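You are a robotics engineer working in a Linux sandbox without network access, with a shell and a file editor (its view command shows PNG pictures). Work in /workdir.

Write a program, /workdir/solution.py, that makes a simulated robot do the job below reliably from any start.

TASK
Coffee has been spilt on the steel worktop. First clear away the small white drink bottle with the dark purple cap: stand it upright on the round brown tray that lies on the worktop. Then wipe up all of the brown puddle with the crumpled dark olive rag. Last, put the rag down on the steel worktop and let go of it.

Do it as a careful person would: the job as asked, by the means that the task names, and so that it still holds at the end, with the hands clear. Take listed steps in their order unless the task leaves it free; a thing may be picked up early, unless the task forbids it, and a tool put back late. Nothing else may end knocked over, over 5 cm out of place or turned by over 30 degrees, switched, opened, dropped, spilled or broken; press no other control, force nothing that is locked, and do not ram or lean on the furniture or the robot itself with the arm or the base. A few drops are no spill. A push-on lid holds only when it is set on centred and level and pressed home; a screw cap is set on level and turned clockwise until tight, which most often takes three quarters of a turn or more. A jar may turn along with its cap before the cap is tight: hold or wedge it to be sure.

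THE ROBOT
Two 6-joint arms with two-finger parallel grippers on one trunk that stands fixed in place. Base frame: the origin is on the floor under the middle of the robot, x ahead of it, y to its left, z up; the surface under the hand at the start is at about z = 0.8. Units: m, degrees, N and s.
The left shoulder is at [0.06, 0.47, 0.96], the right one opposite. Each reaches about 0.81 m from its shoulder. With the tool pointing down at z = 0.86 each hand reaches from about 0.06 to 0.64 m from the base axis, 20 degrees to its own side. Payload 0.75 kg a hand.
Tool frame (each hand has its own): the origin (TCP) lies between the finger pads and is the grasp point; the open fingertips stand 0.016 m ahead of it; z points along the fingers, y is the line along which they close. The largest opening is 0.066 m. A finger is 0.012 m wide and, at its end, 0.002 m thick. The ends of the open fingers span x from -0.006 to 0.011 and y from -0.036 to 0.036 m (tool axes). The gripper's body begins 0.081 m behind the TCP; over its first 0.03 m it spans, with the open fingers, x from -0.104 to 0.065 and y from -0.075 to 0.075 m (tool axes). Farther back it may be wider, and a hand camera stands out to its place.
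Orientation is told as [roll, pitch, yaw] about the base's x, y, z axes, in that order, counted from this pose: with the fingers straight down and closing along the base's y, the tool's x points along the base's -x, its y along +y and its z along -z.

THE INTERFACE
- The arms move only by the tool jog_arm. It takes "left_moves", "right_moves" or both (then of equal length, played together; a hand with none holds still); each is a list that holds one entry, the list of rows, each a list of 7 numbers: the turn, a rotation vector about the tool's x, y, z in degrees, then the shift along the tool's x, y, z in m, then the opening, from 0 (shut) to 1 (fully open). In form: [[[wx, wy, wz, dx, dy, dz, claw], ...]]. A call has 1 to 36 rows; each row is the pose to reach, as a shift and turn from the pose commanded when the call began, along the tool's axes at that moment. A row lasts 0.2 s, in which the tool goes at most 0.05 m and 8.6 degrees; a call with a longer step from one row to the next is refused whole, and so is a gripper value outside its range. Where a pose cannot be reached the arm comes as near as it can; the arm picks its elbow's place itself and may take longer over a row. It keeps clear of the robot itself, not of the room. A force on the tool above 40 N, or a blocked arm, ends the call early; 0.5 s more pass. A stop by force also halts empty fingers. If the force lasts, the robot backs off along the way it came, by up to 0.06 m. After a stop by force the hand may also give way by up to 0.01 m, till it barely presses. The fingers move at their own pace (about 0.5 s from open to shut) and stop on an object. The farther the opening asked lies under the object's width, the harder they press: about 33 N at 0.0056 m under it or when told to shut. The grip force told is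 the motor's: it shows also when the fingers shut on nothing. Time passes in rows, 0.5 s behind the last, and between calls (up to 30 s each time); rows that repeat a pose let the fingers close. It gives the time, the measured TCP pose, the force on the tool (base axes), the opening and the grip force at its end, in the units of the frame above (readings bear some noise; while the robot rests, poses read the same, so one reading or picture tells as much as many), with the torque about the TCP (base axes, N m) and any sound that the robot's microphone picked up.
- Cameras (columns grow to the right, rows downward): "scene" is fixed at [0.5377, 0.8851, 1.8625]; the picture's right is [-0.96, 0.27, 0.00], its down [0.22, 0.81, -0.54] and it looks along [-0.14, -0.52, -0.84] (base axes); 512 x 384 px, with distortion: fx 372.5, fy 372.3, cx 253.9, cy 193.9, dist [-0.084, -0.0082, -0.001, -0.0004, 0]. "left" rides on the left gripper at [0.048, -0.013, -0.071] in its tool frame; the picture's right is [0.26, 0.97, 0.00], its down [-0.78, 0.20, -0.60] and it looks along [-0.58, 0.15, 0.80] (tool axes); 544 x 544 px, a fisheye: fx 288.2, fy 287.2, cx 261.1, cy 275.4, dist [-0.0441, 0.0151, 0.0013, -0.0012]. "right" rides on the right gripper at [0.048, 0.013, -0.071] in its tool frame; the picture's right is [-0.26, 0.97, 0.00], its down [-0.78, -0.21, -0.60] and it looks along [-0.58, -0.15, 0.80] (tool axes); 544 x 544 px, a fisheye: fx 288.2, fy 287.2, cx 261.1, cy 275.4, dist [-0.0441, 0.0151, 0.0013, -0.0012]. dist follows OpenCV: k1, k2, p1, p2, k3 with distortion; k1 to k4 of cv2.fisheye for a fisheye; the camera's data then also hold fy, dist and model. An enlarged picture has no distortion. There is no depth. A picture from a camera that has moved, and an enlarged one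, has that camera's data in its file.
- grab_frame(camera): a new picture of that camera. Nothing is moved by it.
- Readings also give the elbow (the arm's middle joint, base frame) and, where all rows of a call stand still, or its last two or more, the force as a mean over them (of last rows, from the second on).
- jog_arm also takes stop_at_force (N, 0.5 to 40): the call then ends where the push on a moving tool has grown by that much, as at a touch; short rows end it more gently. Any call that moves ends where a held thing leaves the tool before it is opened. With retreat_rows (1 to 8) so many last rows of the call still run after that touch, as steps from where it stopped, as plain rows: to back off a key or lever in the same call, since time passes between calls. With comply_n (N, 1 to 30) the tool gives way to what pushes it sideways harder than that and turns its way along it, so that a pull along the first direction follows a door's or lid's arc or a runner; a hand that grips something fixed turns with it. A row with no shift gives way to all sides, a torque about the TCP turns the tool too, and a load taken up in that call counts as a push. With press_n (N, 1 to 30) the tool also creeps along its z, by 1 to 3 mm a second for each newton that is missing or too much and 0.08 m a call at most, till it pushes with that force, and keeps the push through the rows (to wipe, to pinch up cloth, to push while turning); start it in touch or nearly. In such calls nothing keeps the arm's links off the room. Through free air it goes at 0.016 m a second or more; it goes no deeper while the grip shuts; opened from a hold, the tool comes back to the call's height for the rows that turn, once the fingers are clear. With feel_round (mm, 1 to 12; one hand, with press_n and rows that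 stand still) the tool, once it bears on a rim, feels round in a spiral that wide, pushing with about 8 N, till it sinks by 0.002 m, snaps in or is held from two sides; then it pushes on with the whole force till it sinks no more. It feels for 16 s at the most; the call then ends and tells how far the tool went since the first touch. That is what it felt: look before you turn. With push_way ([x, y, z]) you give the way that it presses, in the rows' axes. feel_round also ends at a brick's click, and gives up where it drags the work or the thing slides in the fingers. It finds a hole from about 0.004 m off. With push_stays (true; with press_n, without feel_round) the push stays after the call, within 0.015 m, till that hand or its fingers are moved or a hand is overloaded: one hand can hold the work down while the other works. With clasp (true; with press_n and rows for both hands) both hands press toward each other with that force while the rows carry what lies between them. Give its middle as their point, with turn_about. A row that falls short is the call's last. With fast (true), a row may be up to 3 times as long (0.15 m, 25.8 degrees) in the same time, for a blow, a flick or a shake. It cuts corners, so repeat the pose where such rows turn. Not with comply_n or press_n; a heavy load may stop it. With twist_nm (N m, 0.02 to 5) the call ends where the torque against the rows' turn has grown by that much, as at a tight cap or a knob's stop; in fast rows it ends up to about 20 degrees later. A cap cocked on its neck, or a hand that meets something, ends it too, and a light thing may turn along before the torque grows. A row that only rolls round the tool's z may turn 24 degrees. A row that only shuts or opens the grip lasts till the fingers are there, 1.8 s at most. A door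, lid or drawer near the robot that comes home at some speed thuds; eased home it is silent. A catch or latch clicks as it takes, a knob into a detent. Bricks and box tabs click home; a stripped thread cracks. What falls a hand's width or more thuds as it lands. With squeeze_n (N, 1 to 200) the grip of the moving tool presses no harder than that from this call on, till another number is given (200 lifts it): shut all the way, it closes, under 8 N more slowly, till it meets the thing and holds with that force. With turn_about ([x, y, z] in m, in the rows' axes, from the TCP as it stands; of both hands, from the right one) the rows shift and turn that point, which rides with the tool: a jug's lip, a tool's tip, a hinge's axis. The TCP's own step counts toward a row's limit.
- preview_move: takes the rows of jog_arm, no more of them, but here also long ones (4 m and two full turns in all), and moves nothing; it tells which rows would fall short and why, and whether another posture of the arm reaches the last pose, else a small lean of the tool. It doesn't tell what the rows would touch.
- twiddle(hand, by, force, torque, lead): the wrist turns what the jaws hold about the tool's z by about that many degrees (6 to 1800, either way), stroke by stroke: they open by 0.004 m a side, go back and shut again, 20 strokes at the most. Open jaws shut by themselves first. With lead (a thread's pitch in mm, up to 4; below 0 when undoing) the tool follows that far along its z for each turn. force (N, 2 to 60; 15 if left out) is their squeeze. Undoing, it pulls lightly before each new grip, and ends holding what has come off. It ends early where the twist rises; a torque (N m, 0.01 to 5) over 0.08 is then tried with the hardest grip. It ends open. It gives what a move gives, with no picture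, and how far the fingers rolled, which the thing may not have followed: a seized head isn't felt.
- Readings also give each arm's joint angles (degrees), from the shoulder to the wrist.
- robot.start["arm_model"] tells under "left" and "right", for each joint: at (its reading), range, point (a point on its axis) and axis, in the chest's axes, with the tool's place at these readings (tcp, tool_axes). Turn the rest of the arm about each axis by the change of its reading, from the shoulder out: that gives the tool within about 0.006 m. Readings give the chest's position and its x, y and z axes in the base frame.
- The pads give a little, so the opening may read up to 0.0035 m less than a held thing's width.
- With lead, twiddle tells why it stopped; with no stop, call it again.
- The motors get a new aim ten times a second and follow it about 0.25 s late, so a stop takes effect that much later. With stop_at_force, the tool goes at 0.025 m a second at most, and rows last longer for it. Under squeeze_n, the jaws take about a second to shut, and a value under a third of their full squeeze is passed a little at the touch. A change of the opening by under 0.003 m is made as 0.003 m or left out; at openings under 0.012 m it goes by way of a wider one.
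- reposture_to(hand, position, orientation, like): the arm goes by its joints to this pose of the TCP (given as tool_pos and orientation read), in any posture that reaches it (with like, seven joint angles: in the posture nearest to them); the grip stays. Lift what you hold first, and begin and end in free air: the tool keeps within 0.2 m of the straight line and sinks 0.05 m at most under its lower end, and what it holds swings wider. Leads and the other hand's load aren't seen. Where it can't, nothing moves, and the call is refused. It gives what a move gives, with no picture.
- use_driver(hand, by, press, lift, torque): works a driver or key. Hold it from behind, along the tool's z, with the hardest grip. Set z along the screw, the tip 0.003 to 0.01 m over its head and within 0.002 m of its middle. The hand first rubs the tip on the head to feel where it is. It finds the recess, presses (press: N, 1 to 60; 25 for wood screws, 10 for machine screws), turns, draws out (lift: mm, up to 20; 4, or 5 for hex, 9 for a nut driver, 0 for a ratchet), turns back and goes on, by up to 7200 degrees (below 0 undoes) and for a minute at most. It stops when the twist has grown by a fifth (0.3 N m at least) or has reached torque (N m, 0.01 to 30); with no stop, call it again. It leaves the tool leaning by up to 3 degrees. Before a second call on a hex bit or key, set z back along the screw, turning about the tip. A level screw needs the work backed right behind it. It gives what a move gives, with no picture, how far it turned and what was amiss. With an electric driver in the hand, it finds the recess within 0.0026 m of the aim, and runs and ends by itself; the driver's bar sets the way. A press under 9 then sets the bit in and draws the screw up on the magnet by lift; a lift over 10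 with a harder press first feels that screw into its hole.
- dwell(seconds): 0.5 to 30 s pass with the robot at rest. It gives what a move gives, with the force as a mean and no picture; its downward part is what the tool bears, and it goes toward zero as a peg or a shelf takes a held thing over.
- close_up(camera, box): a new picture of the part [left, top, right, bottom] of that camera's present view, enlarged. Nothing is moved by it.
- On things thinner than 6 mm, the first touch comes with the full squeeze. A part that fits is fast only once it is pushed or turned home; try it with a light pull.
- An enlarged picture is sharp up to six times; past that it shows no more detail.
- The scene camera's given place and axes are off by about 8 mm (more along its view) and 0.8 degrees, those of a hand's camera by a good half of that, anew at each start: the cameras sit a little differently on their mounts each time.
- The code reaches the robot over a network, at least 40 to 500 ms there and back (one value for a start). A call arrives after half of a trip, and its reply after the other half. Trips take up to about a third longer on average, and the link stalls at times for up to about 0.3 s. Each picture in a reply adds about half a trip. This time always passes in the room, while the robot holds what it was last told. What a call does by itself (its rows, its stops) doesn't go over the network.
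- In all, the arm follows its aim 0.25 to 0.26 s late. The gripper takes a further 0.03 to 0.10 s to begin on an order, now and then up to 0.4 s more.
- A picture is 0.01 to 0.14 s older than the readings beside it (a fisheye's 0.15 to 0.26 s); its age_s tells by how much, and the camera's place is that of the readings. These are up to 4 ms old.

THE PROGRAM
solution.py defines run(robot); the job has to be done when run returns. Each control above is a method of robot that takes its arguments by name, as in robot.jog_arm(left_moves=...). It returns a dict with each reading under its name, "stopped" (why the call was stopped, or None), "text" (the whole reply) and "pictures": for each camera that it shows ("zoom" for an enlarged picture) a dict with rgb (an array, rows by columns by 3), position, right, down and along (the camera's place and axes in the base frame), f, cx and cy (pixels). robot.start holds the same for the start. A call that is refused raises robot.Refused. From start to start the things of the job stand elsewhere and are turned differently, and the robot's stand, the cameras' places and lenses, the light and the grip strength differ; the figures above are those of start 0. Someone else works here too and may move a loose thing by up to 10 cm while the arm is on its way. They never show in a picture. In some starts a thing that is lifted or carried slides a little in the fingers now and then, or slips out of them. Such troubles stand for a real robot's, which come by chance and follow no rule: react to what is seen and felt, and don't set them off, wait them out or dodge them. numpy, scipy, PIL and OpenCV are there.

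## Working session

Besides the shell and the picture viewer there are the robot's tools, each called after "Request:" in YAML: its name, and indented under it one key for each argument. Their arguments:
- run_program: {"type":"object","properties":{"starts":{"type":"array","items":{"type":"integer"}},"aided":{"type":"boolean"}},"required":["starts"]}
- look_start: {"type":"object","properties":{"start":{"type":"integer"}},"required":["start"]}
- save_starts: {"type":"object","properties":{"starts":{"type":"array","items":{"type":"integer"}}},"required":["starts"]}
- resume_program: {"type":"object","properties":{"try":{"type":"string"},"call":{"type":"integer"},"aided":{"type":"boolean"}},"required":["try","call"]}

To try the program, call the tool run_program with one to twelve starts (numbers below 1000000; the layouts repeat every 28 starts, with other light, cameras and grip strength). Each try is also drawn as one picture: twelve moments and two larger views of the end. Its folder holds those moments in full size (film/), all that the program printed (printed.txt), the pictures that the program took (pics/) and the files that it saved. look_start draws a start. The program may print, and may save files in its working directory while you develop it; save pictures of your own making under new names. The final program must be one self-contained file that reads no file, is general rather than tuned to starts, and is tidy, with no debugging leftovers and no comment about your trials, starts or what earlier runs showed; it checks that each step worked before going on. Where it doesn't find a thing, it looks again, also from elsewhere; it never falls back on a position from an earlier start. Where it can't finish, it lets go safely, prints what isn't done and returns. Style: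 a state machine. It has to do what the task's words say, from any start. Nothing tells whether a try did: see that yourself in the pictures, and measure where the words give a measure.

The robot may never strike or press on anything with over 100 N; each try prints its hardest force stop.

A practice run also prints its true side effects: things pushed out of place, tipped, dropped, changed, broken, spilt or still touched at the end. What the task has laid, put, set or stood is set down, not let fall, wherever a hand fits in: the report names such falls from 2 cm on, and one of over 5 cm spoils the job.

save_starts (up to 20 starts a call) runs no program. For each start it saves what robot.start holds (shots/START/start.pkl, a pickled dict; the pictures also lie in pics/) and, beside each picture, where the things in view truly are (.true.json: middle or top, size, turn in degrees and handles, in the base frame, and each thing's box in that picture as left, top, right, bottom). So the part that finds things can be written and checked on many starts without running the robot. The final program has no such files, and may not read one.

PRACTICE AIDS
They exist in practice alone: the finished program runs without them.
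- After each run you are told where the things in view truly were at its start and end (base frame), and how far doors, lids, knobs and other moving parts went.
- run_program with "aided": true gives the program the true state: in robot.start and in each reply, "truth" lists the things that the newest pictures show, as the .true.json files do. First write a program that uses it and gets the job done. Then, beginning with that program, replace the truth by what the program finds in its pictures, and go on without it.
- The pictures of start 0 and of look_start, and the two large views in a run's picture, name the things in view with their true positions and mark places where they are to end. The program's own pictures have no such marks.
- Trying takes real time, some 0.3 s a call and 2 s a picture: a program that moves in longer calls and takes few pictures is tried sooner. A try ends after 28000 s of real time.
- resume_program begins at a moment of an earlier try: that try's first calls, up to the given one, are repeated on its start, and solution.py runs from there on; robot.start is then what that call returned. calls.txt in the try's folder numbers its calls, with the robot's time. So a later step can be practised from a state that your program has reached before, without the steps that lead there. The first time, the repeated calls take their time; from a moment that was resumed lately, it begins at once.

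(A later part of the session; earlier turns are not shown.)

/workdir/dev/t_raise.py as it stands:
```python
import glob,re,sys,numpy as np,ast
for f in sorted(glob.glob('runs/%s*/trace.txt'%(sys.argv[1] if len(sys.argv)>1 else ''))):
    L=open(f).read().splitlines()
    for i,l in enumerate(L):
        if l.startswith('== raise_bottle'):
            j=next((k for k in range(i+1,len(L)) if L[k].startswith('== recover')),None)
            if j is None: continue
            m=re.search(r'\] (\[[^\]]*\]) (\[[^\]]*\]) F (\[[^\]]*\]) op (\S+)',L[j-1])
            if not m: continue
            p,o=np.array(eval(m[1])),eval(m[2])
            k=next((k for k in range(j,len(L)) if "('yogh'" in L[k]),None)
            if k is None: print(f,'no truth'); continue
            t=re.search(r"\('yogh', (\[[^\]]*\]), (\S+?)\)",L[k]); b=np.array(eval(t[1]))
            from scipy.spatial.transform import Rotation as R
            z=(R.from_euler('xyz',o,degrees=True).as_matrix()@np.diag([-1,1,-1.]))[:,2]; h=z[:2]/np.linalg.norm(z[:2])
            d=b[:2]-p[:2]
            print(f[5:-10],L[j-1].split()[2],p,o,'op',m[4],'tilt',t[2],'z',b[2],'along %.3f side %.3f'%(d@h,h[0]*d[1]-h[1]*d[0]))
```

Request:
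run_program:
  starts: [56,57,58,59,60,61,62,63,64,65,66,67]
  aided: true

```text
start 56: the program ran to its end; ended at 217 s after 138 calls; force stops 0; side effects: none; picture: runs/032_start56/film.png
truly, at the start (base frame, m): yoghurt drink bottle middle [0.405, -0.054, 0.893], turned -156.0 degrees; serving tray middle [0.48, 0.18, 0.812], turned -90.0 degrees; wiping rag middle [0.528, -0.125, 0.814], its own corners [[0.463, -0.073, 0.802], [0.552, -0.043, 0.802], [0.533, -0.035, 0.804], [0.459, -0.235, 0.811]], 31% lying open; steel worktop top [0.5, 0.2, 0.8], turned -90.0 degrees; bottle cap middle [0.405, -0.054, 0.98], turned -155.0 degrees; scale power key middle [0.44, -0.412, 0.823], slid to -0.0 (shut 0.0, open 0.002); mint sprig middle [0.673, -0.233, 0.837], turned -90.0 degrees; bottle cap middle [0.686, -0.303, 0.949], turned -110.0 degrees; ribbed glass middle [0.673, -0.233, 0.836], turned -90.0 degrees; bar spoon middle [0.736, -0.175, 0.959], turned 132.0 degrees; steel muddler middle [0.719, -0.204, 0.883], turned -90.0 degrees; saucer middle [0.52, 0.439, 0.81], turned -90.0 degrees; squeeze bottle middle [0.686, -0.303, 0.869], turned -110.0 degrees; bottle cap middle [0.664, -0.396, 1.034], turned -98.0 degrees; bar spoon middle [0.772, -0.106, 0.958], turned -8.0 degrees; long muddler middle [0.772, -0.179, 0.977], turned -90.0 degrees
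truly, at the end (base frame, m): yoghurt drink bottle middle [0.498, 0.146, 0.898], turned 168.0 degrees; serving tray middle [0.48, 0.18, 0.812], turned -90.0 degrees; wiping rag middle [0.528, -0.125, 0.814], its own corners [[0.463, -0.073, 0.802], [0.552, -0.043, 0.802], [0.533, -0.035, 0.804], [0.459, -0.235, 0.811]], 31% lying open; steel worktop top [0.5, 0.2, 0.8], turned -90.0 degrees; scale power key middle [0.44, -0.412, 0.823], slid to -0.0 (shut 0.0, open 0.002); scale tare key middle [0.459, -0.547, 0.823], slid to -0.0 (shut 0.0, open 0.002); bottle cap middle [0.628, -0.49, 1.106], turned 20.0 degrees; coffee cup middle [0.311, 0.713, 0.834], turned -178.0 degrees; bar scale middle [0.506, -0.472, 0.815], turned -82.0 degrees; coffee cup middle [0.508, 0.578, 0.834], turned -117.0 degrees; saucer middle [0.52, 0.439, 0.81], turned -90.0 degrees; blood orange syrup bottle middle [0.628, -0.49, 0.957], turned 20.0 degrees; bottle cap middle [0.664, -0.396, 1.034], turned -98.0 degrees; bottle cap middle [0.498, 0.146, 0.985], turned 168.0 degrees; bottle cap middle [0.648, -0.668, 1.034], turned -145.0 degrees; coconut milk bottle middle [0.664, -0.396, 0.919], turned -98.0 degrees
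truly, parts that move: scale power key slides from 0 (shut) to 2 (open) mm: -0 at the start, -0 to -0 on the way, -0 at the end; scale tare key slides from 0 (shut) to 2 (open) mm: -0 at the start, -0 to -0 on the way, -0 at the end
tip -5
STOP 46 carry_bottle stopped in row 8 (left hand): the held thing left the tool; the commanded pose is now the 
STOP 102 carry_bottle stopped in row 3 (left hand): the held thing left the tool; the commanded pose is now the 
Done: the bottle stands on the tray, the puddle is wiped up, the rag is put down.
find_bott@0 locate_tr@5 choose_ca@6 hover_by_@6 grasp_cap@8 carry_bot@19 find_bott@24 locate_tr@27 choose_ca@28 hover_by_@28 grasp_cap@30 carry_bot@42 recover_b@46 find_bott@49 grasp_cap@53 raise_bot@67 stand_bot@75 recover_b@81 find_bott@86 locate_tr@89 choose_ca@90 hover_by_@90 grasp_cap@92 carry_bot@99 recover_b@102 find_bott@105 locate_tr@110 choose_ca@111 hover_by_@112 choose_ca@114 hover_by_@114 grasp_cap@116 carry_bot@124 set_bottl@128 check_bot@134 find_spil@138 t 217.0

start 57: the program ran to its end; ended at 71 s after 49 calls; force stops 0; side effects: none; picture: runs/032_start57/film.png
truly, at the start (base frame, m): yoghurt drink bottle middle [0.442, -0.053, 0.893], turned 101.0 degrees; serving tray middle [0.53, 0.18, 0.812], turned -90.0 degrees; wiping rag middle [0.578, -0.125, 0.814], its own corners [[0.513, -0.073, 0.802], [0.602, -0.043, 0.802], [0.583, -0.036, 0.804], [0.509, -0.235, 0.811]], 31% lying open; steel worktop top [0.55, 0.2, 0.8], turned -90.0 degrees; bottle cap middle [0.442, -0.053, 0.98], turned 101.0 degrees
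truly, at the end (base frame, m): yoghurt drink bottle middle [0.525, 0.196, 0.898], turned 125.0 degrees; serving tray middle [0.53, 0.18, 0.812], turned -90.0 degrees; wiping rag middle [0.578, -0.125, 0.814], its own corners [[0.513, -0.073, 0.802], [0.602, -0.043, 0.802], [0.583, -0.036, 0.804], [0.509, -0.235, 0.811]], 31% lying open; steel worktop top [0.55, 0.2, 0.8], turned -90.0 degrees; scale power key middle [0.49, -0.413, 0.823], slid to -0.0 (shut 0.0, open 0.002); scale tare key middle [0.509, -0.547, 0.823], slid to -0.0 (shut 0.0, open 0.002); coffee cup middle [0.361, 0.713, 0.834], turned -178.0 degrees; bottle cap middle [0.525, 0.196, 0.985], turned 125.0 degrees; bar scale middle [0.556, -0.472, 0.815], turned -82.0 degrees; bottle cap middle [0.678, -0.49, 1.106], turned 20.0 degrees; coffee cup middle [0.558, 0.578, 0.834], turned -117.0 degrees; saucer middle [0.571, 0.439, 0.81], turned -90.0 degrees; blood orange syrup bottle middle [0.678, -0.49, 0.957], turned 20.0 degrees
truly, parts that move: scale power key slides from 0 (shut) to 2 (open) mm: -0 at the start, -0 to -0 on the way, -0 at the end; scale tare key slides from 0 (shut) to 2 (open) mm: -0 at the start, -0 to -0 on the way, -0 at the end
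tip 118
Done: the bottle stands on the tray, the puddle is wiped up, the rag is put down.
find_bott@0 locate_tr@4 choose_ca@5 hover_by_@5 grasp_cap@7 carry_bot@13 find_bott@18 locate_tr@21 choose_ca@22 hover_by_@22 grasp_cap@24 carry_bot@30 set_bottl@39 check_bot@45 find_spil@49 t 70.8

start 58: the program ran to its end; ended at 81 s after 51 calls; force stops 0; side effects: none; picture: runs/032_start58/film.png
truly, at the start (base frame, m): yoghurt drink bottle middle [0.415, -0.067, 0.893], turned -88.0 degrees; serving tray middle [0.48, 0.18, 0.812], turned -90.0 degrees; wiping rag middle [0.528, -0.125, 0.814], its own corners [[0.463, -0.073, 0.802], [0.552, -0.043, 0.802], [0.533, -0.035, 0.804], [0.459, -0.235, 0.811]], 31% lying open; steel worktop top [0.5, 0.2, 0.8], turned -90.0 degrees; bottle cap middle [0.415, -0.067, 0.98], turned -88.0 degrees; scale power key middle [0.44, -0.412, 0.823], slid to -0.0 (shut 0.0, open 0.002); bottle cap middle [0.686, -0.303, 0.949], turned -110.0 degrees; saucer middle [0.52, 0.439, 0.81], turned -90.0 degrees; bottle cap middle [0.664, -0.396, 1.034], turned -98.0 degrees; mint sprig middle [0.673, -0.233, 0.837], turned -90.0 degrees; ribbed glass middle [0.673, -0.233, 0.836], turned -90.0 degrees; bar spoon middle [0.736, -0.175, 0.959], turned 132.0 degrees; bar scale middle [0.506, -0.472, 0.815], turned -82.0 degrees; steel muddler middle [0.719, -0.204, 0.883], turned -90.0 degrees; squeeze bottle middle [0.686, -0.303, 0.869], turned -110.0 degrees; coconut milk bottle middle [0.664, -0.396, 0.919], turned -98.0 degrees
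truly, at the end (base frame, m): yoghurt drink bottle middle [0.485, 0.171, 0.898], turned -61.0 degrees; serving tray middle [0.48, 0.18, 0.812], turned -90.0 degrees; wiping rag middle [0.528, -0.125, 0.814], its own corners [[0.463, -0.073, 0.802], [0.552, -0.043, 0.802], [0.533, -0.035, 0.804], [0.459, -0.235, 0.811]], 31% lying open; steel worktop top [0.5, 0.2, 0.8], turned -90.0 degrees; scale power key middle [0.44, -0.412, 0.823], slid to -0.0 (shut 0.0, open 0.002); scale tare key middle [0.459, -0.547, 0.823], slid to -0.0 (shut 0.0, open 0.002); bottle cap middle [0.628, -0.49, 1.106], turned 20.0 degrees; coffee cup middle [0.311, 0.713, 0.834], turned -178.0 degrees; bar scale middle [0.506, -0.472, 0.815], turned -82.0 degrees; coffee cup middle [0.508, 0.578, 0.834], turned -117.0 degrees; bottle cap middle [0.485, 0.171, 0.985], turned -61.0 degrees; saucer middle [0.52, 0.439, 0.81], turned -90.0 degrees; blood orange syrup bottle middle [0.628, -0.49, 0.957], turned 20.0 degrees; bottle cap middle [0.664, -0.396, 1.034], turned -98.0 degrees; bottle cap middle [0.648, -0.668, 1.034], turned -145.0 degrees
truly, parts that move: scale power key slides from 0 (shut) to 2 (open) mm: -0 at the start, -0 to -0 on the way, -0 at the end; scale tare key slides from 0 (shut) to 2 (open) mm: -0 at the start, -0 to -0 on the way, -0 at the end
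tip -42
Done: the bottle stands on the tray, the puddle is wiped up, the rag is put down.
find_bott@0 locate_tr@5 choose_ca@6 hover_by_@6 grasp_cap@8 carry_bot@14 find_bott@19 locate_tr@22 choose_ca@23 hover_by_@23 grasp_cap@25 carry_bot@32 set_bottl@41 check_bot@47 find_spil@51 t 80.2

start 59: the program ran to its end; ended at 83 s after 52 calls; force stops 0; side effects: none; picture: runs/032_start59/film.png
truly, at the start (base frame, m): yoghurt drink bottle middle [0.41, -0.052, 0.893], turned -22.0 degrees; serving tray middle [0.48, 0.18, 0.812], turned -90.0 degrees; wiping rag middle [0.528, -0.125, 0.814], its own corners [[0.463, -0.073, 0.802], [0.552, -0.043, 0.802], [0.533, -0.035, 0.804], [0.459, -0.235, 0.811]], 31% lying open; steel worktop top [0.5, 0.2, 0.8], turned -90.0 degrees; bottle cap middle [0.41, -0.052, 0.98], turned -22.0 degrees; mint sprig middle [0.673, -0.233, 0.837], turned -90.0 degrees; bottle cap middle [0.686, -0.303, 0.949], turned -110.0 degrees; ribbed glass middle [0.673, -0.233, 0.836], turned -90.0 degrees; bar spoon middle [0.736, -0.175, 0.959], turned 132.0 degrees; steel muddler middle [0.719, -0.204, 0.883], turned -90.0 degrees; saucer middle [0.52, 0.439, 0.81], turned -90.0 degrees; bottle cap middle [0.664, -0.396, 1.034], turned -98.0 degrees; squeeze bottle middle [0.686, -0.303, 0.869], turned -110.0 degrees; bar scale middle [0.506, -0.472, 0.815], turned -82.0 degrees; coconut milk bottle middle [0.664, -0.396, 0.919], turned -98.0 degrees
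truly, at the end (base frame, m): yoghurt drink bottle middle [0.46, 0.211, 0.898], turned 3.0 degrees; serving tray middle [0.48, 0.18, 0.812], turned -90.0 degrees; wiping rag middle [0.528, -0.125, 0.814], its own corners [[0.463, -0.073, 0.802], [0.552, -0.043, 0.802], [0.533, -0.035, 0.804], [0.459, -0.235, 0.811]], 31% lying open; steel worktop top [0.5, 0.2, 0.8], turned -90.0 degrees; scale power key middle [0.44, -0.412, 0.823], slid to -0.0 (shut 0.0, open 0.002); bottle cap middle [0.46, 0.211, 0.985], turned 3.0 degrees; scale tare key middle [0.459, -0.547, 0.823], slid to -0.0 (shut 0.0, open 0.002); bottle cap middle [0.628, -0.49, 1.106], turned 20.0 degrees; coffee cup middle [0.311, 0.713, 0.834], turned -178.0 degrees; bar scale middle [0.506, -0.472, 0.815], turned -82.0 degrees; coffee cup middle [0.508, 0.578, 0.834], turned -117.0 degrees; saucer middle [0.52, 0.439, 0.81], turned -90.0 degrees; blood orange syrup bottle middle [0.628, -0.49, 0.957], turned 20.0 degrees; bottle cap middle [0.664, -0.396, 1.034], turned -98.0 degrees; bottle cap middle [0.648, -0.668, 1.034], turned -145.0 degrees; coconut milk bottle middle [0.664, -0.396, 0.919], turned -98.0 degrees
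truly, parts that move: scale power key slides from 0 (shut) to 2 (open) mm: -0 at the start, -0 to -0 on the way, -0 at the end; scale tare key slides from 0 (shut) to 2 (open) mm: -0 at the start, -0 to -0 on the way, -0 at the end
tip -61
Done: the bottle stands on the tray, the puddle is wiped up, the rag is put down.
find_bott@0 locate_tr@5 choose_ca@6 hover_by_@6 grasp_cap@8 carry_bot@15 find_bott@20 locate_tr@23 choose_ca@24 hover_by_@24 grasp_cap@26 carry_bot@33 set_bottl@42 check_bot@48 find_spil@52 t 82.3

start 60: the program ran to its end; ended at 92 s after 62 calls; force stops 0; side effects: none; picture: runs/032_start60/film.png
truly, at the start (base frame, m): yoghurt drink bottle middle [0.391, -0.045, 0.893], turned -179.0 degrees; serving tray middle [0.48, 0.18, 0.812], turned -90.0 degrees; wiping rag middle [0.528, -0.125, 0.814], its own corners [[0.463, -0.073, 0.802], [0.552, -0.043, 0.802], [0.533, -0.036, 0.804], [0.459, -0.235, 0.811]], 31% lying open; steel worktop top [0.5, 0.2, 0.8], turned -90.0 degrees; bottle cap middle [0.391, -0.045, 0.98], turned -179.0 degrees; scale power key middle [0.44, -0.413, 0.823], slid to -0.0 (shut 0.0, open 0.002)
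truly, at the end (base frame, m): yoghurt drink bottle middle [0.492, 0.162, 0.898], turned -158.0 degrees; serving tray middle [0.48, 0.18, 0.812], turned -90.0 degrees; wiping rag middle [0.528, -0.125, 0.814], its own corners [[0.463, -0.073, 0.802], [0.552, -0.043, 0.802], [0.533, -0.036, 0.804], [0.459, -0.235, 0.811]], 31% lying open; steel worktop top [0.5, 0.2, 0.8], turned -90.0 degrees; scale power key middle [0.44, -0.413, 0.823], slid to -0.0 (shut 0.0, open 0.002); scale tare key middle [0.459, -0.547, 0.823], slid to -0.0 (shut 0.0, open 0.002); bottle cap middle [0.628, -0.49, 1.106], turned 20.0 degrees; bar scale middle [0.506, -0.472, 0.815], turned -82.0 degrees; coffee cup middle [0.311, 0.713, 0.834], turned -178.0 degrees; coffee cup middle [0.508, 0.578, 0.834], turned -117.0 degrees; saucer middle [0.521, 0.439, 0.81], turned -90.0 degrees; bottle cap middle [0.492, 0.162, 0.985], turned -158.0 degrees; blood orange syrup bottle middle [0.628, -0.49, 0.957], turned 20.0 degrees; bottle cap middle [0.664, -0.396, 1.034], turned -98.0 degrees; bottle cap middle [0.648, -0.668, 1.034], turned -145.0 degrees; coconut milk bottle middle [0.664, -0.396, 0.919], turned -98.0 degrees
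truly, parts that move: scale power key slides from 0 (shut) to 2 (open) mm: -0 at the start, -0 to -0 on the way, -0 at the end; scale tare key slides from 0 (shut) to 2 (open) mm: -0 at the start, -0 to -0 on the way, -0 at the end
tip -61
Done: the bottle stands on the tray, the puddle is wiped up, the rag is put down.
find_bott@0 locate_tr@5 choose_ca@6 hover_by_@6 grasp_cap@8 carry_bot@21 find_bott@26 locate_tr@29 choose_ca@30 hover_by_@30 grasp_cap@32 carry_bot@44 set_bottl@52 check_bot@58 find_spil@62 t 92.0

start 61: the program ran to its end; ended at 89 s after 55 calls; force stops 0; side effects: none; picture: runs/032_start61/film.png
truly, at the start (base frame, m): yoghurt drink bottle middle [0.45, -0.052, 0.893], turned 164.0 degrees; serving tray middle [0.53, 0.18, 0.812], turned -90.0 degrees; wiping rag middle [0.578, -0.125, 0.814], its own corners [[0.513, -0.073, 0.802], [0.602, -0.043, 0.802], [0.583, -0.035, 0.804], [0.509, -0.235, 0.811]], 31% lying open; steel worktop top [0.55, 0.2, 0.8], turned -90.0 degrees; bottle cap middle [0.45, -0.052, 0.98], turned 164.0 degrees; saucer middle [0.57, 0.439, 0.81], turned -90.0 degrees
truly, at the end (base frame, m): yoghurt drink bottle middle [0.536, 0.156, 0.898], turned -177.0 degrees; serving tray middle [0.53, 0.18, 0.812], turned -90.0 degrees; wiping rag middle [0.578, -0.125, 0.814], its own corners [[0.513, -0.073, 0.802], [0.602, -0.043, 0.802], [0.583, -0.035, 0.804], [0.509, -0.235, 0.811]], 31% lying open; steel worktop top [0.55, 0.2, 0.8], turned -90.0 degrees; scale power key middle [0.49, -0.412, 0.823], slid to -0.0 (shut 0.0, open 0.002); scale tare key middle [0.509, -0.547, 0.823], slid to -0.0 (shut 0.0, open 0.002); coffee cup middle [0.361, 0.713, 0.834], turned -178.0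 degrees; bar scale middle [0.556, -0.472, 0.815], turned -82.0 degrees; bottle cap middle [0.678, -0.49, 1.106], turned 20.0 degrees; coffee cup middle [0.558, 0.578, 0.834], turned -117.0 degrees; saucer middle [0.57, 0.439, 0.81], turned -90.0 degrees; bottle cap middle [0.536, 0.156, 0.985], turned -177.0 degrees; blood orange syrup bottle middle [0.678, -0.49, 0.957], turned 20.0 degrees
truly, parts that move: scale power key slides from 0 (shut) to 2 (open) mm: -0 at the start, -0 to -0 on the way, -0 at the end; scale tare key slides from 0 (shut) to 2 (open) mm: -0 at the start, -0 to -0 on the way, -0 at the end
tip -47
Done: the bottle stands on the tray, the puddle is wiped up, the rag is put down.
find_bott@0 locate_tr@5 choose_ca@6 hover_by_@6 grasp_cap@8 carry_bot@14 find_bott@19 locate_tr@22 choose_ca@23 hover_by_@23 grasp_cap@25 carry_bot@37 set_bottl@45 check_bot@51 find_spil@55 t 88.4

start 62: the program ran to its end; ended at 175 s after 92 calls; force stops 0; side effects: none; picture: runs/032_start62/film.png
truly, at the start (base frame, m): yoghurt drink bottle middle [0.459, -0.048, 0.893], turned -82.0 degrees; serving tray middle [0.53, 0.18, 0.812], turned -90.0 degrees; wiping rag middle [0.578, -0.125, 0.814], its own corners [[0.513, -0.073, 0.802], [0.602, -0.043, 0.802], [0.583, -0.035, 0.804], [0.509, -0.235, 0.811]], 31% lying open; steel worktop top [0.55, 0.2, 0.8], turned -90.0 degrees; bottle cap middle [0.459, -0.048, 0.98], turned -82.0 degrees; saucer middle [0.57, 0.439, 0.81], turned -90.0 degrees
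truly, at the end (base frame, m): yoghurt drink bottle middle [0.528, 0.158, 0.898], turned 79.0 degrees; serving tray middle [0.53, 0.18, 0.812], turned -90.0 degrees; wiping rag middle [0.578, -0.125, 0.814], its own corners [[0.513, -0.073, 0.802], [0.602, -0.043, 0.802], [0.583, -0.035, 0.804], [0.509, -0.235, 0.811]], 31% lying open; steel worktop top [0.55, 0.2, 0.8], turned -90.0 degrees; scale power key middle [0.49, -0.412, 0.823], slid to -0.0 (shut 0.0, open 0.002); coffee cup middle [0.361, 0.713, 0.834], turned -178.0 degrees; scale tare key middle [0.509, -0.547, 0.823], slid to -0.0 (shut 0.0, open 0.002); bar scale middle [0.556, -0.472, 0.815], turned -82.0 degrees; bottle cap middle [0.678, -0.49, 1.106], turned 20.0 degrees; coffee cup middle [0.558, 0.578, 0.834], turned -117.0 degrees; saucer middle [0.57, 0.439, 0.81], turned -90.0 degrees; bottle cap middle [0.528, 0.158, 0.985], turned 79.0 degrees; blood orange syrup bottle middle [0.678, -0.49, 0.957], turned 20.0 degrees
truly, parts that move: scale power key slides from 0 (shut) to 2 (open) mm: -0 at the start, -0 to -0 on the way, -0 at the end; scale tare key slides from 0 (shut) to 2 (open) mm: -0 at the start, -0 to -0 on the way, -0 at the end
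tip 146
Done: the bottle stands on the tray, the puddle is wiped up, the rag is put down.
find_bott@0 locate_tr@5 choose_ca@6 hover_by_@6 grasp_cap@8 carry_bot@20 find_bott@25 grasp_cap@30 raise_bot@40 stand_bot@48 recover_b@54 find_bott@59 locate_tr@62 choose_ca@63 hover_by_@63 grasp_cap@65 carry_bot@72 set_bottl@81 check_bot@88 find_spil@92 t 174.8

start 63: the program ran to its end; ended at 76 s after 51 calls; force stops 0; side effects: none; picture: runs/032_start63/film.png
truly, at the start (base frame, m): yoghurt drink bottle middle [0.414, -0.075, 0.893], turned 85.0 degrees; serving tray middle [0.48, 0.18, 0.812], turned -90.0 degrees; wiping rag middle [0.528, -0.125, 0.814], its own corners [[0.463, -0.073, 0.802], [0.552, -0.043, 0.802], [0.533, -0.036, 0.804], [0.459, -0.235, 0.811]], 31% lying open; steel worktop top [0.5, 0.2, 0.8], turned -90.0 degrees; bottle cap middle [0.414, -0.075, 0.98], turned 85.0 degrees; scale power key middle [0.44, -0.413, 0.823], slid to -0.0 (shut 0.0, open 0.002); mint sprig middle [0.673, -0.233, 0.837], turned -90.0 degrees; bottle cap middle [0.686, -0.303, 0.949], turned -110.0 degrees; ribbed glass middle [0.673, -0.233, 0.836], turned -90.0 degrees; bar spoon middle [0.736, -0.175, 0.959], turned 132.0 degrees; steel muddler middle [0.719, -0.204, 0.883], turned -90.0 degrees; squeeze bottle middle [0.686, -0.303, 0.869], turned -110.0 degrees; bar spoon middle [0.772, -0.106, 0.958], turned -8.0 degrees; long muddler middle [0.772, -0.18, 0.977], turned -90.0 degrees
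truly, at the end (base frame, m): yoghurt drink bottle middle [0.499, 0.183, 0.898], turned 115.0 degrees; serving tray middle [0.48, 0.18, 0.812], turned -90.0 degrees; wiping rag middle [0.528, -0.125, 0.814], its own corners [[0.463, -0.073, 0.802], [0.552, -0.043, 0.802], [0.533, -0.036, 0.804], [0.459, -0.235, 0.811]], 31% lying open; steel worktop top [0.5, 0.2, 0.8], turned -90.0 degrees; scale power key middle [0.44, -0.413, 0.823], slid to -0.0 (shut 0.0, open 0.002); scale tare key middle [0.459, -0.547, 0.823], slid to -0.0 (shut 0.0, open 0.002); bottle cap middle [0.628, -0.49, 1.106], turned 20.0 degrees; coffee cup middle [0.311, 0.713, 0.834], turned -178.0 degrees; bar scale middle [0.506, -0.472, 0.815], turned -82.0 degrees; coffee cup middle [0.508, 0.578, 0.834], turned -117.0 degrees; bottle cap middle [0.499, 0.183, 0.985], turned 115.0 degrees; saucer middle [0.521, 0.439, 0.81], turned -90.0 degrees; blood orange syrup bottle middle [0.628, -0.49, 0.957], turned 20.0 degrees; bottle cap middle [0.664, -0.396, 1.034], turned -98.0 degrees; bottle cap middle [0.648, -0.668, 1.034], turned -145.0 degrees; coconut milk bottle middle [0.664, -0.396, 0.919], turned -98.0 degrees
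truly, parts that move: scale power key slides from 0 (shut) to 2 (open) mm: -0 at the start, -0 to -0 on the way, -0 at the end; scale tare key slides from 0 (shut) to 2 (open) mm: -0 at the start, -0 to -0 on the way, -0 at the end
tip -10
Done: the bottle stands on the tray, the puddle is wiped up, the rag is put down.
find_bott@0 locate_tr@4 choose_ca@5 hover_by_@5 grasp_cap@7 carry_bot@13 find_bott@18 locate_tr@21 choose_ca@22 hover_by_@22 grasp_cap@24 carry_bot@31 set_bottl@41 check_bot@47 find_spil@51 t 75.7

start 64: the program ran to its end; ended at 159 s after 95 calls; force stops 0; side effects: none; picture: runs/032_start64/film.png
truly, at the start (base frame, m): yoghurt drink bottle middle [0.447, -0.059, 0.893], turned -178.0 degrees; serving tray middle [0.53, 0.18, 0.812], turned -90.0 degrees; wiping rag middle [0.578, -0.125, 0.814], its own corners [[0.513, -0.073, 0.802], [0.602, -0.043, 0.802], [0.583, -0.035, 0.804], [0.509, -0.235, 0.811]], 31% lying open; steel worktop top [0.55, 0.2, 0.8], turned -90.0 degrees; bottle cap middle [0.447, -0.059, 0.98], turned -178.0 degrees; scale power key middle [0.49, -0.412, 0.823], slid to -0.0 (shut 0.0, open 0.002); mint sprig middle [0.723, -0.233, 0.837], turned -90.0 degrees; ribbed glass middle [0.723, -0.233, 0.836], turned -90.0 degrees; bottle cap middle [0.736, -0.303, 0.949], turned -110.0 degrees
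truly, at the end (base frame, m): yoghurt drink bottle middle [0.538, 0.2, 0.898], turned 165.0 degrees; serving tray middle [0.539, 0.227, 0.812], turned -87.0 degrees; wiping rag middle [0.578, -0.125, 0.814], its own corners [[0.513, -0.073, 0.802], [0.602, -0.043, 0.802], [0.583, -0.035, 0.804], [0.509, -0.235, 0.811]], 31% lying open; steel worktop top [0.55, 0.2, 0.8], turned -90.0 degrees; scale power key middle [0.49, -0.412, 0.823], slid to -0.0 (shut 0.0, open 0.002); scale tare key middle [0.509, -0.547, 0.823], slid to -0.0 (shut 0.0, open 0.002); coffee cup middle [0.361, 0.713, 0.834], turned -178.0 degrees; bottle cap middle [0.538, 0.2, 0.985], turned 165.0 degrees; bar scale middle [0.556, -0.472, 0.815], turned -82.0 degrees; bottle cap middle [0.678, -0.49, 1.106], turned 20.0 degrees; coffee cup middle [0.558, 0.578, 0.834], turned -117.0 degrees; saucer middle [0.57, 0.474, 0.81], turned -88.0 degrees; blood orange syrup bottle middle [0.678, -0.49, 0.957], turned 20.0 degrees
truly, parts that move: scale power key slides from 0 (shut) to 2 (open) mm: -0 at the start, -0 to -0 on the way, -0 at the end; scale tare key slides from 0 (shut) to 2 (open) mm: -0 at the start, -0 to -0 on the way, -0 at the end
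tip 18
Done: the bottle stands on the tray, the puddle is wiped up, the rag is put down.
find_bott@0 locate_tr@5 choose_ca@6 hover_by_@6 grasp_cap@8 carry_bot@15 find_bott@20 grasp_cap@25 raise_bot@43 stand_bot@51 recover_b@59 find_bott@64 locate_tr@67 choose_ca@68 hover_by_@68 grasp_cap@70 carry_bot@76 set_bottl@85 check_bot@91 find_spil@95 t 159.1

start 65: the program ran to its end; ended at 85 s after 48 calls; force stops 0; side effects: none; picture: runs/032_start65/film.png
truly, at the start (base frame, m): yoghurt drink bottle middle [0.407, -0.045, 0.893], turned 5.0 degrees; serving tray middle [0.48, 0.18, 0.812], turned -90.0 degrees; wiping rag middle [0.528, -0.125, 0.814], its own corners [[0.463, -0.073, 0.802], [0.552, -0.043, 0.802], [0.533, -0.036, 0.804], [0.459, -0.235, 0.811]], 31% lying open; steel worktop top [0.5, 0.2, 0.8], turned -90.0 degrees; bottle cap middle [0.407, -0.045, 0.98], turned 5.0 degrees; saucer middle [0.521, 0.439, 0.81], turned -90.0 degrees; scale power key middle [0.44, -0.413, 0.823], slid to -0.0 (shut 0.0, open 0.002)
truly, at the end (base frame, m): yoghurt drink bottle middle [0.463, 0.176, 0.898], turned 22.0 degrees; serving tray middle [0.48, 0.18, 0.812], turned -90.0 degrees; wiping rag middle [0.528, -0.125, 0.814], its own corners [[0.463, -0.073, 0.802], [0.552, -0.043, 0.802], [0.533, -0.036, 0.804], [0.459, -0.235, 0.811]], 31% lying open; steel worktop top [0.5, 0.2, 0.8], turned -90.0 degrees; scale power key middle [0.44, -0.413, 0.823], slid to -0.0 (shut 0.0, open 0.002); scale tare key middle [0.459, -0.547, 0.823], slid to -0.0 (shut 0.0, open 0.002); bottle cap middle [0.628, -0.49, 1.106], turned 20.0 degrees; coffee cup middle [0.311, 0.713, 0.834], turned -178.0 degrees; bar scale middle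 [0.506, -0.472, 0.815], turned -82.0 degrees; bottle cap middle [0.463, 0.176, 0.985], turned 22.0 degrees; coffee cup middle [0.508, 0.578, 0.834], turned -117.0 degrees; saucer middle [0.521, 0.439, 0.81], turned -90.0 degrees; blood orange syrup bottle middle [0.628, -0.49, 0.957], turned 20.0 degrees; bottle cap middle [0.664, -0.396, 1.034], turned -98.0 degrees; bottle cap middle [0.648, -0.668, 1.034], turned -145.0 degrees
truly, parts that move: scale power key slides from 0 (shut) to 2 (open) mm: -0 at the start, -0 to -0 on the way, -0 at the end; scale tare key slides from 0 (shut) to 2 (open) mm: -0 at the start, -0 to -0 on the way, -0 at the end
tip 144
Done: the bottle stands on the tray, the puddle is wiped up, the rag is put down.
find_bott@0 locate_tr@4 choose_ca@5 hover_by_@5 grasp_cap@7 carry_bot@13 find_bott@18 locate_tr@21 choose_ca@22 hover_by_@22 grasp_cap@24 carry_bot@30 set_bottl@38 check_bot@44 find_spil@48 t 84.4

start 66: the program ran to its end; ended at 106 s after 57 calls; force stops 0; side effects: none; picture: runs/032_start66/film.png
truly, at the start (base frame, m): yoghurt drink bottle middle [0.414, -0.082, 0.893], turned 84.0 degrees; serving tray middle [0.459, 0.157, 0.812], turned -90.0 degrees; wiping rag middle [0.528, -0.125, 0.814], its own corners [[0.463, -0.073, 0.802], [0.552, -0.043, 0.802], [0.533, -0.036, 0.804], [0.459, -0.235, 0.811]], 31% lying open; steel worktop top [0.5, 0.2, 0.8], turned -90.0 degrees; bottle cap middle [0.414, -0.082, 0.98], turned 84.0 degrees; scale power key middle [0.44, -0.413, 0.823], slid to -0.0 (shut 0.0, open 0.002); bottle cap middle [0.686, -0.303, 0.949], turned -110.0 degrees; mint sprig middle [0.673, -0.233, 0.837], turned -90.0 degrees; bottle cap middle [0.664,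 -0.396, 1.034], turned -98.0 degrees; ribbed glass middle [0.673, -0.233, 0.836], turned -90.0 degrees; squeeze bottle middle [0.686, -0.303, 0.869], turned -110.0 degrees; bar scale middle [0.506, -0.472, 0.815], turned -82.0 degrees; bar spoon middle [0.736, -0.175, 0.959], turned 132.0 degrees; steel muddler middle [0.719, -0.204, 0.883], turned -90.0 degrees; coconut milk bottle middle [0.664, -0.396, 0.919], turned -98.0 degrees; bottle cap middle [0.628, -0.49, 1.106], turned 20.0 degrees
truly, at the end (base frame, m): yoghurt drink bottle middle [0.479, 0.164, 0.898], turned 106.0 degrees; serving tray middle [0.459, 0.157, 0.812], turned -90.0 degrees; wiping rag middle [0.528, -0.125, 0.814], its own corners [[0.463, -0.073, 0.802], [0.552, -0.043, 0.802], [0.533, -0.036, 0.804], [0.459, -0.235, 0.811]], 31% lying open; steel worktop top [0.5, 0.2, 0.8], turned -90.0 degrees; scale power key middle [0.44, -0.413, 0.823], slid to -0.0 (shut 0.0, open 0.002); scale tare key middle [0.459, -0.547, 0.823], slid to -0.0 (shut 0.0, open 0.002); bottle cap middle [0.628, -0.49, 1.106], turned 20.0 degrees; coffee cup middle [0.311, 0.713, 0.834], turned -178.0 degrees; bar scale middle [0.506, -0.472, 0.815], turned -82.0 degrees; coffee cup middle [0.508, 0.578, 0.834], turned -117.0 degrees; saucer middle [0.521, 0.439, 0.81], turned -90.0 degrees; bottle cap middle [0.479, 0.164, 0.985], turned 106.0 degrees; blood orange syrup bottle middle [0.628, -0.49, 0.957], turned 20.0 degrees; bottle cap middle [0.664, -0.396, 1.034], turned -98.0 degrees; bottle cap middle [0.648, -0.668, 1.034], turned -145.0 degrees; coconut milk bottle middle [0.664, -0.396, 0.919], turned -98.0 degrees
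truly, parts that move: scale power key slides from 0 (shut) to 2 (open) mm: -0 at the start, -0 to -0 on the way, -0 at the end; scale tare key slides from 0 (shut) to 2 (open) mm: -0 at the start, -0 to -0 on the way, -0 at the end
tip -46
Done: the bottle stands on the tray, the puddle is wiped up, the rag is put down.
find_bott@0 locate_tr@5 choose_ca@6 hover_by_@6 grasp_cap@8 carry_bot@20 find_bott@25 locate_tr@28 choose_ca@29 hover_by_@29 grasp_cap@31 carry_bot@38 set_bottl@47 check_bot@53 find_spil@57 t 104.9

start 67: the program ran to its end; ended at 78 s after 50 calls; force stops 0; side effects: none; picture: runs/032_start67/film.png
truly, at the start (base frame, m): yoghurt drink bottle middle [0.41, -0.009, 0.893], turned -103.0 degrees; serving tray middle [0.48, 0.23, 0.812], turned -90.0 degrees; wiping rag middle [0.528, -0.075, 0.814], its own corners [[0.463, -0.023, 0.802], [0.552, 0.007, 0.802], [0.533, 0.015, 0.804], [0.459, -0.185, 0.811]], 31% lying open; steel worktop top [0.5, 0.25, 0.8], turned -90.0 degrees; bottle cap middle [0.41, -0.009, 0.98], turned -103.0 degrees; scale power key middle [0.44, -0.362, 0.823], slid to -0.0 (shut 0.0, open 0.002); saucer middle [0.52, 0.489, 0.81], turned -90.0 degrees; mint sprig middle [0.673, -0.183, 0.837], turned -90.0 degrees; bottle cap middle [0.686, -0.253, 0.949], turned -110.0 degrees; ribbed glass middle [0.673, -0.183, 0.836], turned -90.0 degrees; bar spoon middle [0.736, -0.125, 0.959], turned 132.0 degrees; steel muddler middle [0.719, -0.154, 0.883], turned -90.0 degrees; squeeze bottle middle [0.686, -0.253, 0.869], turned -110.0 degrees; long muddler middle [0.772, -0.129, 0.977], turned -90.0 degrees; bar spoon middle [0.772, -0.056, 0.958], turned -8.0 degrees; bar scale middle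 [0.506, -0.422, 0.815], turned -82.0 degrees
truly, at the end (base frame, m): yoghurt drink bottle middle [0.488, 0.238, 0.898], turned -76.0 degrees; serving tray middle [0.48, 0.23, 0.812], turned -90.0 degrees; wiping rag middle [0.528, -0.075, 0.814], its own corners [[0.463, -0.023, 0.802], [0.552, 0.007, 0.802], [0.533, 0.015, 0.804], [0.459, -0.185, 0.811]], 31% lying open; steel worktop top [0.5, 0.25, 0.8], turned -90.0 degrees; scale tare key middle [0.459, -0.497, 0.823], slid to -0.0 (shut 0.0, open 0.002); bottle cap middle [0.488, 0.238, 0.985], turned -76.0 degrees; scale power key middle [0.44, -0.362, 0.823], slid to -0.0 (shut 0.0, open 0.002); bottle cap middle [0.628, -0.44, 1.106], turned 20.0 degrees; bar scale middle [0.506, -0.422, 0.815], turned -82.0 degrees; saucer middle [0.52, 0.489, 0.81], turned -90.0 degrees; coffee cup middle [0.508, 0.628, 0.834], turned -117.0 degrees; coffee cup middle [0.311, 0.763, 0.834], turned -178.0 degrees; blood orange syrup bottle middle [0.628, -0.44, 0.957], turned 20.0 degrees; bottle cap middle [0.648, -0.618, 1.034], turned -145.0 degrees; bottle cap middle [0.664, -0.346, 1.034], turned -98.0 degrees
truly, parts that move: scale power key slides from 0 (shut) to 2 (open) mm: -0 at the start, -0 to -0 on the way, -0 at the end; scale tare key slides from 0 (shut) to 2 (open) mm: -0 at the start, -0 to -0 on the way, -0 at the end
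tip -45
Done: the bottle stands on the tray, the puddle is wiped up, the rag is put down.
find_bott@0 locate_tr@5 choose_ca@6 hover_by_@6 grasp_cap@8 carry_bot@14 find_bott@19 locate_tr@22 choose_ca@23 hover_by_@23 grasp_cap@25 carry_bot@31 set_bottl@40 check_bot@46 find_spil@50 t 77.2
```

```bash
cd /workdir; python3 dev/t_raise.py 032; echo; sed -n '/== grasp_cap/,$p' runs/032_start64/trace.txt | cut -c1-170 | sed -n 10,95p
```

```text
032_start56 l [0.481  0.1719 0.9884] [-9.5, -65.9, 6.1] op 0.0352 tilt 0 z 0.898 along 0.021 side -0.021
032_start62 l [ 0.4677 -0.0511  0.9852] [1.9, -64.2, -87.5] op 0.036 tilt 0 z 0.893 along 0.011 side 0.018
032_start64 l [ 0.4428 -0.0717  0.9906] [-3.5, -66.1, -19.1] op 0.0357 tilt 0 z 0.893 along -0.030 side -0.003

  15 t21.0 l n1 d[0. 0. 0.] [0.443, -0.0708, 0.9784] [0.2, -48.6, -54.5] F [-10.6, 16.0, -0.2] op 0.0374  
== carry_bottle
  16 t23.0 l n7 d[-0.011  0.042  0.009] [0.4835, -0.0576, 0.9758] [-16.8, -42.7, -42.3] F [-19.0, 18.7, -4.1] op 0.0374  
  17 t25.1 l n7 d[-0.015  0.043  0.006] [0.5269, -0.0446, 0.9683] [-32.4, -34.4, -32.5] F [-27.2, 20.7, -1.0] op 0.0374  
  18 t27.1 l n6 d[0. 0. 0.] [0.5269, -0.0458, 0.9745] [-33.6, -34.4, -31.4] F [-21.7, 16.3, -3.3] op 0.0661  
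  19 t27.9 l n1 d[0. 0. 0.] [0.5269, -0.0457, 0.9746] [-33.6, -34.4, -31.4] F [-19.6, 15.3, -2.9] op 0.0661  
  20 t29.6 l n5 d[ 0.   0.  -0.1] [0.518, 0.0238, 1.0234] [-33.9, -32.7, -31.1] F [23.1, -17.6, 2.4] op 0.0661  
== find_bottle
  21 t31.0 l n4 d[-0.041 -0.036 -0.054] [0.5122, 0.0294, 1.1229] [-34.2, -34.5, -31.2] F [-21.0, 13.7, -10.5] op 0.0661  
  22 t33.9 l n11 d[ 0.224 -0.092 -0.09 ] [0.2868, 0.1378, 1.0921] [0.0, -24.7, -56.1] F [9.2, -12.0, 4.7] op 0.0661  
  23 grab_frame {'camera': 'left'} [('yogh', [0.532, 0.055, 0.844], 102), ('serv', [0.53, 0.18, 0.812], 0), ('wipi', [0.578, -0.125, 0.814], None)]
     find_cap None
     find_lying_bottle [[0.615, 0.124, 0.832], [0.358, 0.934, 0.0]]
  24 t36.4 l n8 d[-0.011  0.181 -0.004] [0.433, 0.236, 1.1058] [-0.3, -25.6, -32.1] F [-11.4, 6.2, -8.7] op 0.0661  
  25 grab_frame {'camera': 'left'} [('yogh', [0.532, 0.055, 0.844], 102), ('serv', [0.53, 0.18, 0.812], 0), ('wipi', [0.578, -0.125, 0.814], None)]
     find_cap None
     find_lying_bottle [[0.581, 0.143, 0.832], [0.407, 0.914, 0.0]]
     find_cap [0.5839 0.1402 0.8286]
== grasp_cap
  26 t44.7 l n36 d[-0.052  0.036  0.213] [0.5721, 0.1897, 0.9358] [-18.6, 19.0, 59.7] F [-20.3, 7.0, -2.2] op 0.0661  
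  27 t45.7 l n2 d[-0.     0.003 -0.001] [0.5716, 0.1905, 0.9311] [-18.6, 19.0, 59.7] F [10.2, -5.8, 4.2] op 0.0661  
  28 t46.8 l n2 d[ 0.002  0.001 -0.005] [0.5699, 0.1917, 0.9278] [-18.1, 19.1, 59.9] F [17.5, -7.5, 0.9] op 0.0661  
  29 t47.8 l n2 d[ 0.003 -0.002 -0.007] [0.5672, 0.1928, 0.9301] [-18.2, 19.1, 60.1] F [23.3, -8.9, -0.4] op 0.0661  
  30 t48.9 l n2 d[ 0.002 -0.004 -0.005] [0.5686, 0.1921, 0.9344] [-18.5, 19.1, 59.8] F [-2.7, 0.7, -7.6] op 0.0661  
  31 grab_frame {'camera': 'left'} [('yogh', [0.532, 0.055, 0.844], 102), ('serv', [0.53, 0.18, 0.812], 0), ('wipi', [0.578, -0.125, 0.814], None)]
     find_cap [0.5767 0.1291 0.8198]
  32 t51.4 l n8 d[0.01  0.003 0.081] [0.5733, 0.1525, 0.8864] [-21.1, 18.8, 59.0] F [-10.5, 5.2, 2.9] op 0.0661  
  33 t52.6 l n3 d[-0.004  0.009  0.02 ] [0.5708, 0.1506, 0.866] [-19.3, 19.0, 59.6] F [-13.2, 7.7, 1.6] op 0.0661  
  34 grab_frame {'camera': 'left'} [('yogh', [0.532, 0.055, 0.844], 102), ('serv', [0.53, 0.18, 0.812], 0), ('wipi', [0.578, -0.125, 0.814], None)]
     find_cap [0.576  0.1252 0.8186]
  35 t54.7 l n6 d[0.003 0.001 0.054] [0.5769, 0.126, 0.8243] [-18.9, 19.1, 59.9] F [-19.7, 12.5, 8.3] op 0.0661  
  36 t55.8 l n2 d[-0.001  0.002  0.005] [0.5786, 0.1244, 0.8243] [-19.3, 19.2, 59.9] F [-21.0, 13.1, 11.6] op 0.0661  
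  37 t56.8 l n2 d[-0.001  0.004  0.004] [0.579, 0.1239, 0.8242] [-19.5, 19.1, 59.8] F [-15.8, 11.7, 14.4] op 0.0661  
  38 t57.8 l n2 d[-0.001  0.005  0.004] [0.5788, 0.1239, 0.8242] [-19.9, 19.1, 59.4] F [1.7, 1.8, 17.6] op 0.0658  
  39 t58.9 l n2 d[-0.002  0.005  0.004] [0.5784, 0.124, 0.8242] [-19.9, 19.2, 59.5] F [-9.5, 6.3, 17.1] op 0.0651  
  40 t59.9 l n2 d[-0.002  0.004  0.004] [0.5783, 0.1241, 0.8241] [-19.8, 19.1, 59.6] F [-12.8, 8.3, 19.0] op 0.0648  
  41 grab_frame {'camera': 'left'} [('yogh', [0.532, 0.055, 0.844], 102), ('serv', [0.53, 0.18, 0.812], 0), ('wipi', [0.578, -0.125, 0.814], None)]
     find_cap None
  42 t62.2 l n6 d[0. 0. 0.] [0.5756, 0.1228, 0.8208] [-19.4, 18.7, 58.9] F [-0.4, 2.7, 20.3] op 0.0399  
  43 t63.1 l n1 d[0. 0. 0.] [0.5757, 0.1228, 0.8208] [-19.4, 18.7, 58.8] F [0.1, 2.2, 20.4] op 0.0399  
== raise_bottle
  44 t65.3 l n8 d[-0.058 -0.01  -0.056] [0.5888, 0.1779, 0.8221] [-14.7, 9.5, 58.4] F [-9.3, -1.4, 1.4] op 0.0367  
  45 t67.4 l n7 d[ 0.006 -0.026 -0.062] [0.5994, 0.1944, 0.8542] [-13.2, -2.5, 59.4] F [1.1, 0.4, -11.4] op 0.0367  
  46 t69.4 l n7 d[ 0.031 -0.026 -0.062] [0.5929, 0.1576, 0.9256] [-16.1, -12.3, 58.9] F [-3.3, 2.6, -10.0] op 0.0364  
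  47 t71.0 l n5 d[ 0.018 -0.012 -0.022] [0.5858, 0.1342, 0.9706] [-16.8, -21.8, 58.4] F [-22.5, 18.8, -8.8] op 0.036  
  48 t72.3 l n8 d[ 0.026 -0.032  0.002] [0.5886, 0.1246, 0.972] [-16.9, -24.2, 54.9] F [-9.1, 7.1, -1.2] op 0.036  
  49 t73.9 l n13 d[ 0.044 -0.051 -0.019] [0.5871, 0.1079, 0.9725] [-16.4, -29.2, 48.5] F [-5.6, 4.9, -0.1] op 0.036  
  50 t78.0 l n17 d[ 0.051 -0.059 -0.039] [0.5792, 0.03, 0.9851] [-5.5, -53.3, 9.0] F [2.0, -2.1, -0.7] op 0.036  
  51 t80.2 l n8 d[ 0.011 -0.021 -0.037] [0.5454, 0.007, 0.9905] [-0.1, -63.1, -10.6] F [15.0, -19.1, -2.2] op 0.036  
== stand_bottle
  52 t81.6 l n4 d[-0.026 -0.    -0.013] [0.5409, 0.0041, 1.0004] [0.4, -61.6, -11.2] F [1.8, -0.7, -12.4] op 0.036  
  53 t82.9 l n3 d[-0.017  0.    -0.009] [0.5393, 0.0059, 1.0245] [-1.7, -63.3, -9.4] F [11.2, -14.9, -7.1] op 0.036  
  54 t84.1 l n3 d[ 0.01  -0.015 -0.009] [0.5254, -0.0062, 1.0212] [0.2, -63.4, -12.8] F [15.4, -22.7, -5.3] op 0.036  
  55 t86.4 l n8 d[ 0.021 -0.054 -0.039] [0.4702, -0.0492, 1.0217] [1.0, -63.3, -19.7] F [-0.1, 3.3, -10.4] op 0.036  
  56 t88.0 l n5 d[ 0.01  -0.03  -0.016] [0.4421, -0.0712, 1.0231] [-0.2, -63.6, -21.7] F [3.5, -4.1, -6.9] op 0.036  
  57 t91.4 l n14 d[0. 0. 0.] [0.4418, -0.0711, 1.008] [-4.2, -65.1, -18.0] F [0.4, -3.0, 3.1] op 0.036  
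  58 t94.9 l n14 d[0. 0. 0.] [0.4423, -0.0718, 0.9907] [-4.2, -65.9, -18.3] F [-0.1, -0.2, 4.4] op 0.036  
  59 t98.3 l n14 d[0. 0. 0.] [0.4428, -0.0717, 0.9906] [-3.5, -66.1, -19.1] F [-1.3, 0.3, 6.3] op 0.0357  
== recover_bottle
  60 t101.8 l n14 d[0. 0. 0.] [0.4432, -0.0714, 0.9904] [-2.9, -66.2, -19.6] F [0.4, -1.2, 5.6] op 0.0357  
  61 t105.2 l n14 d[0. 0. 0.] [0.4434, -0.0713, 0.9903] [-2.8, -66.2, -19.7] F [-1.2, -0.2, 5.2] op 0.0357  
  62 t107.2 l n6 d[0. 0. 0.] [0.4435, -0.0712, 0.9896] [-4.1, -66.1, -18.3] F [0.6, -1.7, 4.4] op 0.0658  
  63 t108.1 l n1 d[0. 0. 0.] [0.4435, -0.0712, 0.9892] [-4.0, -66.1, -18.4] F [0.2, -0.7, 4.1] op 0.0658  
  64 t109.7 l n5 d[-0.009 -0.    -0.104] [0.3596, -0.038, 1.0194] [-1.0, -64.9, -21.3] F [6.5, -17.0, -2.3] op 0.0658  
== find_bottle
  65 t111.4 l n5 d[-0.073 -0.001 -0.034] [0.3583, -0.0374, 1.0941] [0.1, -64.4, -22.4] F [0.2, -1.2, -9.0] op 0.0658  
  66 t114.2 l n11 d[ 0.055  0.134 -0.129] [0.2802, 0.1423, 1.1078] [-0.7, -26.3, -56.0] F [5.2, -10.0, 1.2] op 0.0658  
  67 grab_frame {'camera': 'left'} [('yogh', [0.414, -0.063, 0.893], 0), ('serv', [0.539, 0.227, 0.812], 0), ('wipi', [0.578, -0.125, 0.814], None)]
     find_cap [ 0.4143 -0.0665  0.9786]
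== locate_tray
  68 grab_frame {'camera': 'scene'} [('yogh', [0.414, -0.063, 0.893], 0), ('serv', [0.539, 0.227, 0.812], 0), ('wipi', [0.578, -0.125, 0.814], None)]
     find_tray [0.545 0.215 0.805]
== choose_carrier
== hover_by_cap
  69 t117.0 l n8 d[-0.127 -0.003  0.112] [0.3666, 0.0079, 1.0723] [-0.1, -45.3, -56.4] F [-6.6, 11.5, -2.7] op 0.0658  
  70 grab_frame {'camera': 'left'} [('yogh', [0.414, -0.063, 0.893], 0), ('serv', [0.539, 0.227, 0.812], 0), ('wipi', [0.578, -0.125, 0.814], None)]
     find_cap [ 0.4153 -0.0699  0.9772]
== grasp_cap
  71 t119.5 l n8 d[ 0.003 -0.002  0.082] [0.3963, -0.0413, 1.0118] [0.1, -45.6, -56.5] F [-8.7, 15.1, -1.7] op 0.0658  
  72 grab_frame {'camera': 'left'} [('yogh', [0.414, -0.063, 0.893], 0), ('serv', [0.539, 0.227, 0.812], 0), ('wipi', [0.578, -0.125, 0.814], None)]
     find_cap [ 0.4122 -0.0738  0.9762]
  73 t121.4 l n5 d[ 0.    -0.005  0.051] [0.4129, -0.0733, 0.9759] [-0.3, -45.6, -56.5] F [-11.3, 15.6, -1.1] op 0.0658  
  74 grab_frame {'camera': 'left'} [('yogh', [0.414, -0.063, 0.893], 0), ('serv', [0.539, 0.227, 0.812], 0), ('wipi', [0.578, -0.125, 0.814], None)]
     find_cap [ 0.4097 -0.0737  0.977 ]
  75 t123.9 l n6 d[0. 0. 0.] [0.4144, -0.0744, 0.9775] [0.8, -45.9, -57.8] F [-2.5, 3.7, 3.3] op 0.0364  
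  76 t124.8 l n1 d[0. 0. 0.] [0.4145, -0.0744, 0.9775] [0.8, -46.0, -57.8] F [-3.7, 4.5, 2.2] op 0.0364  
```

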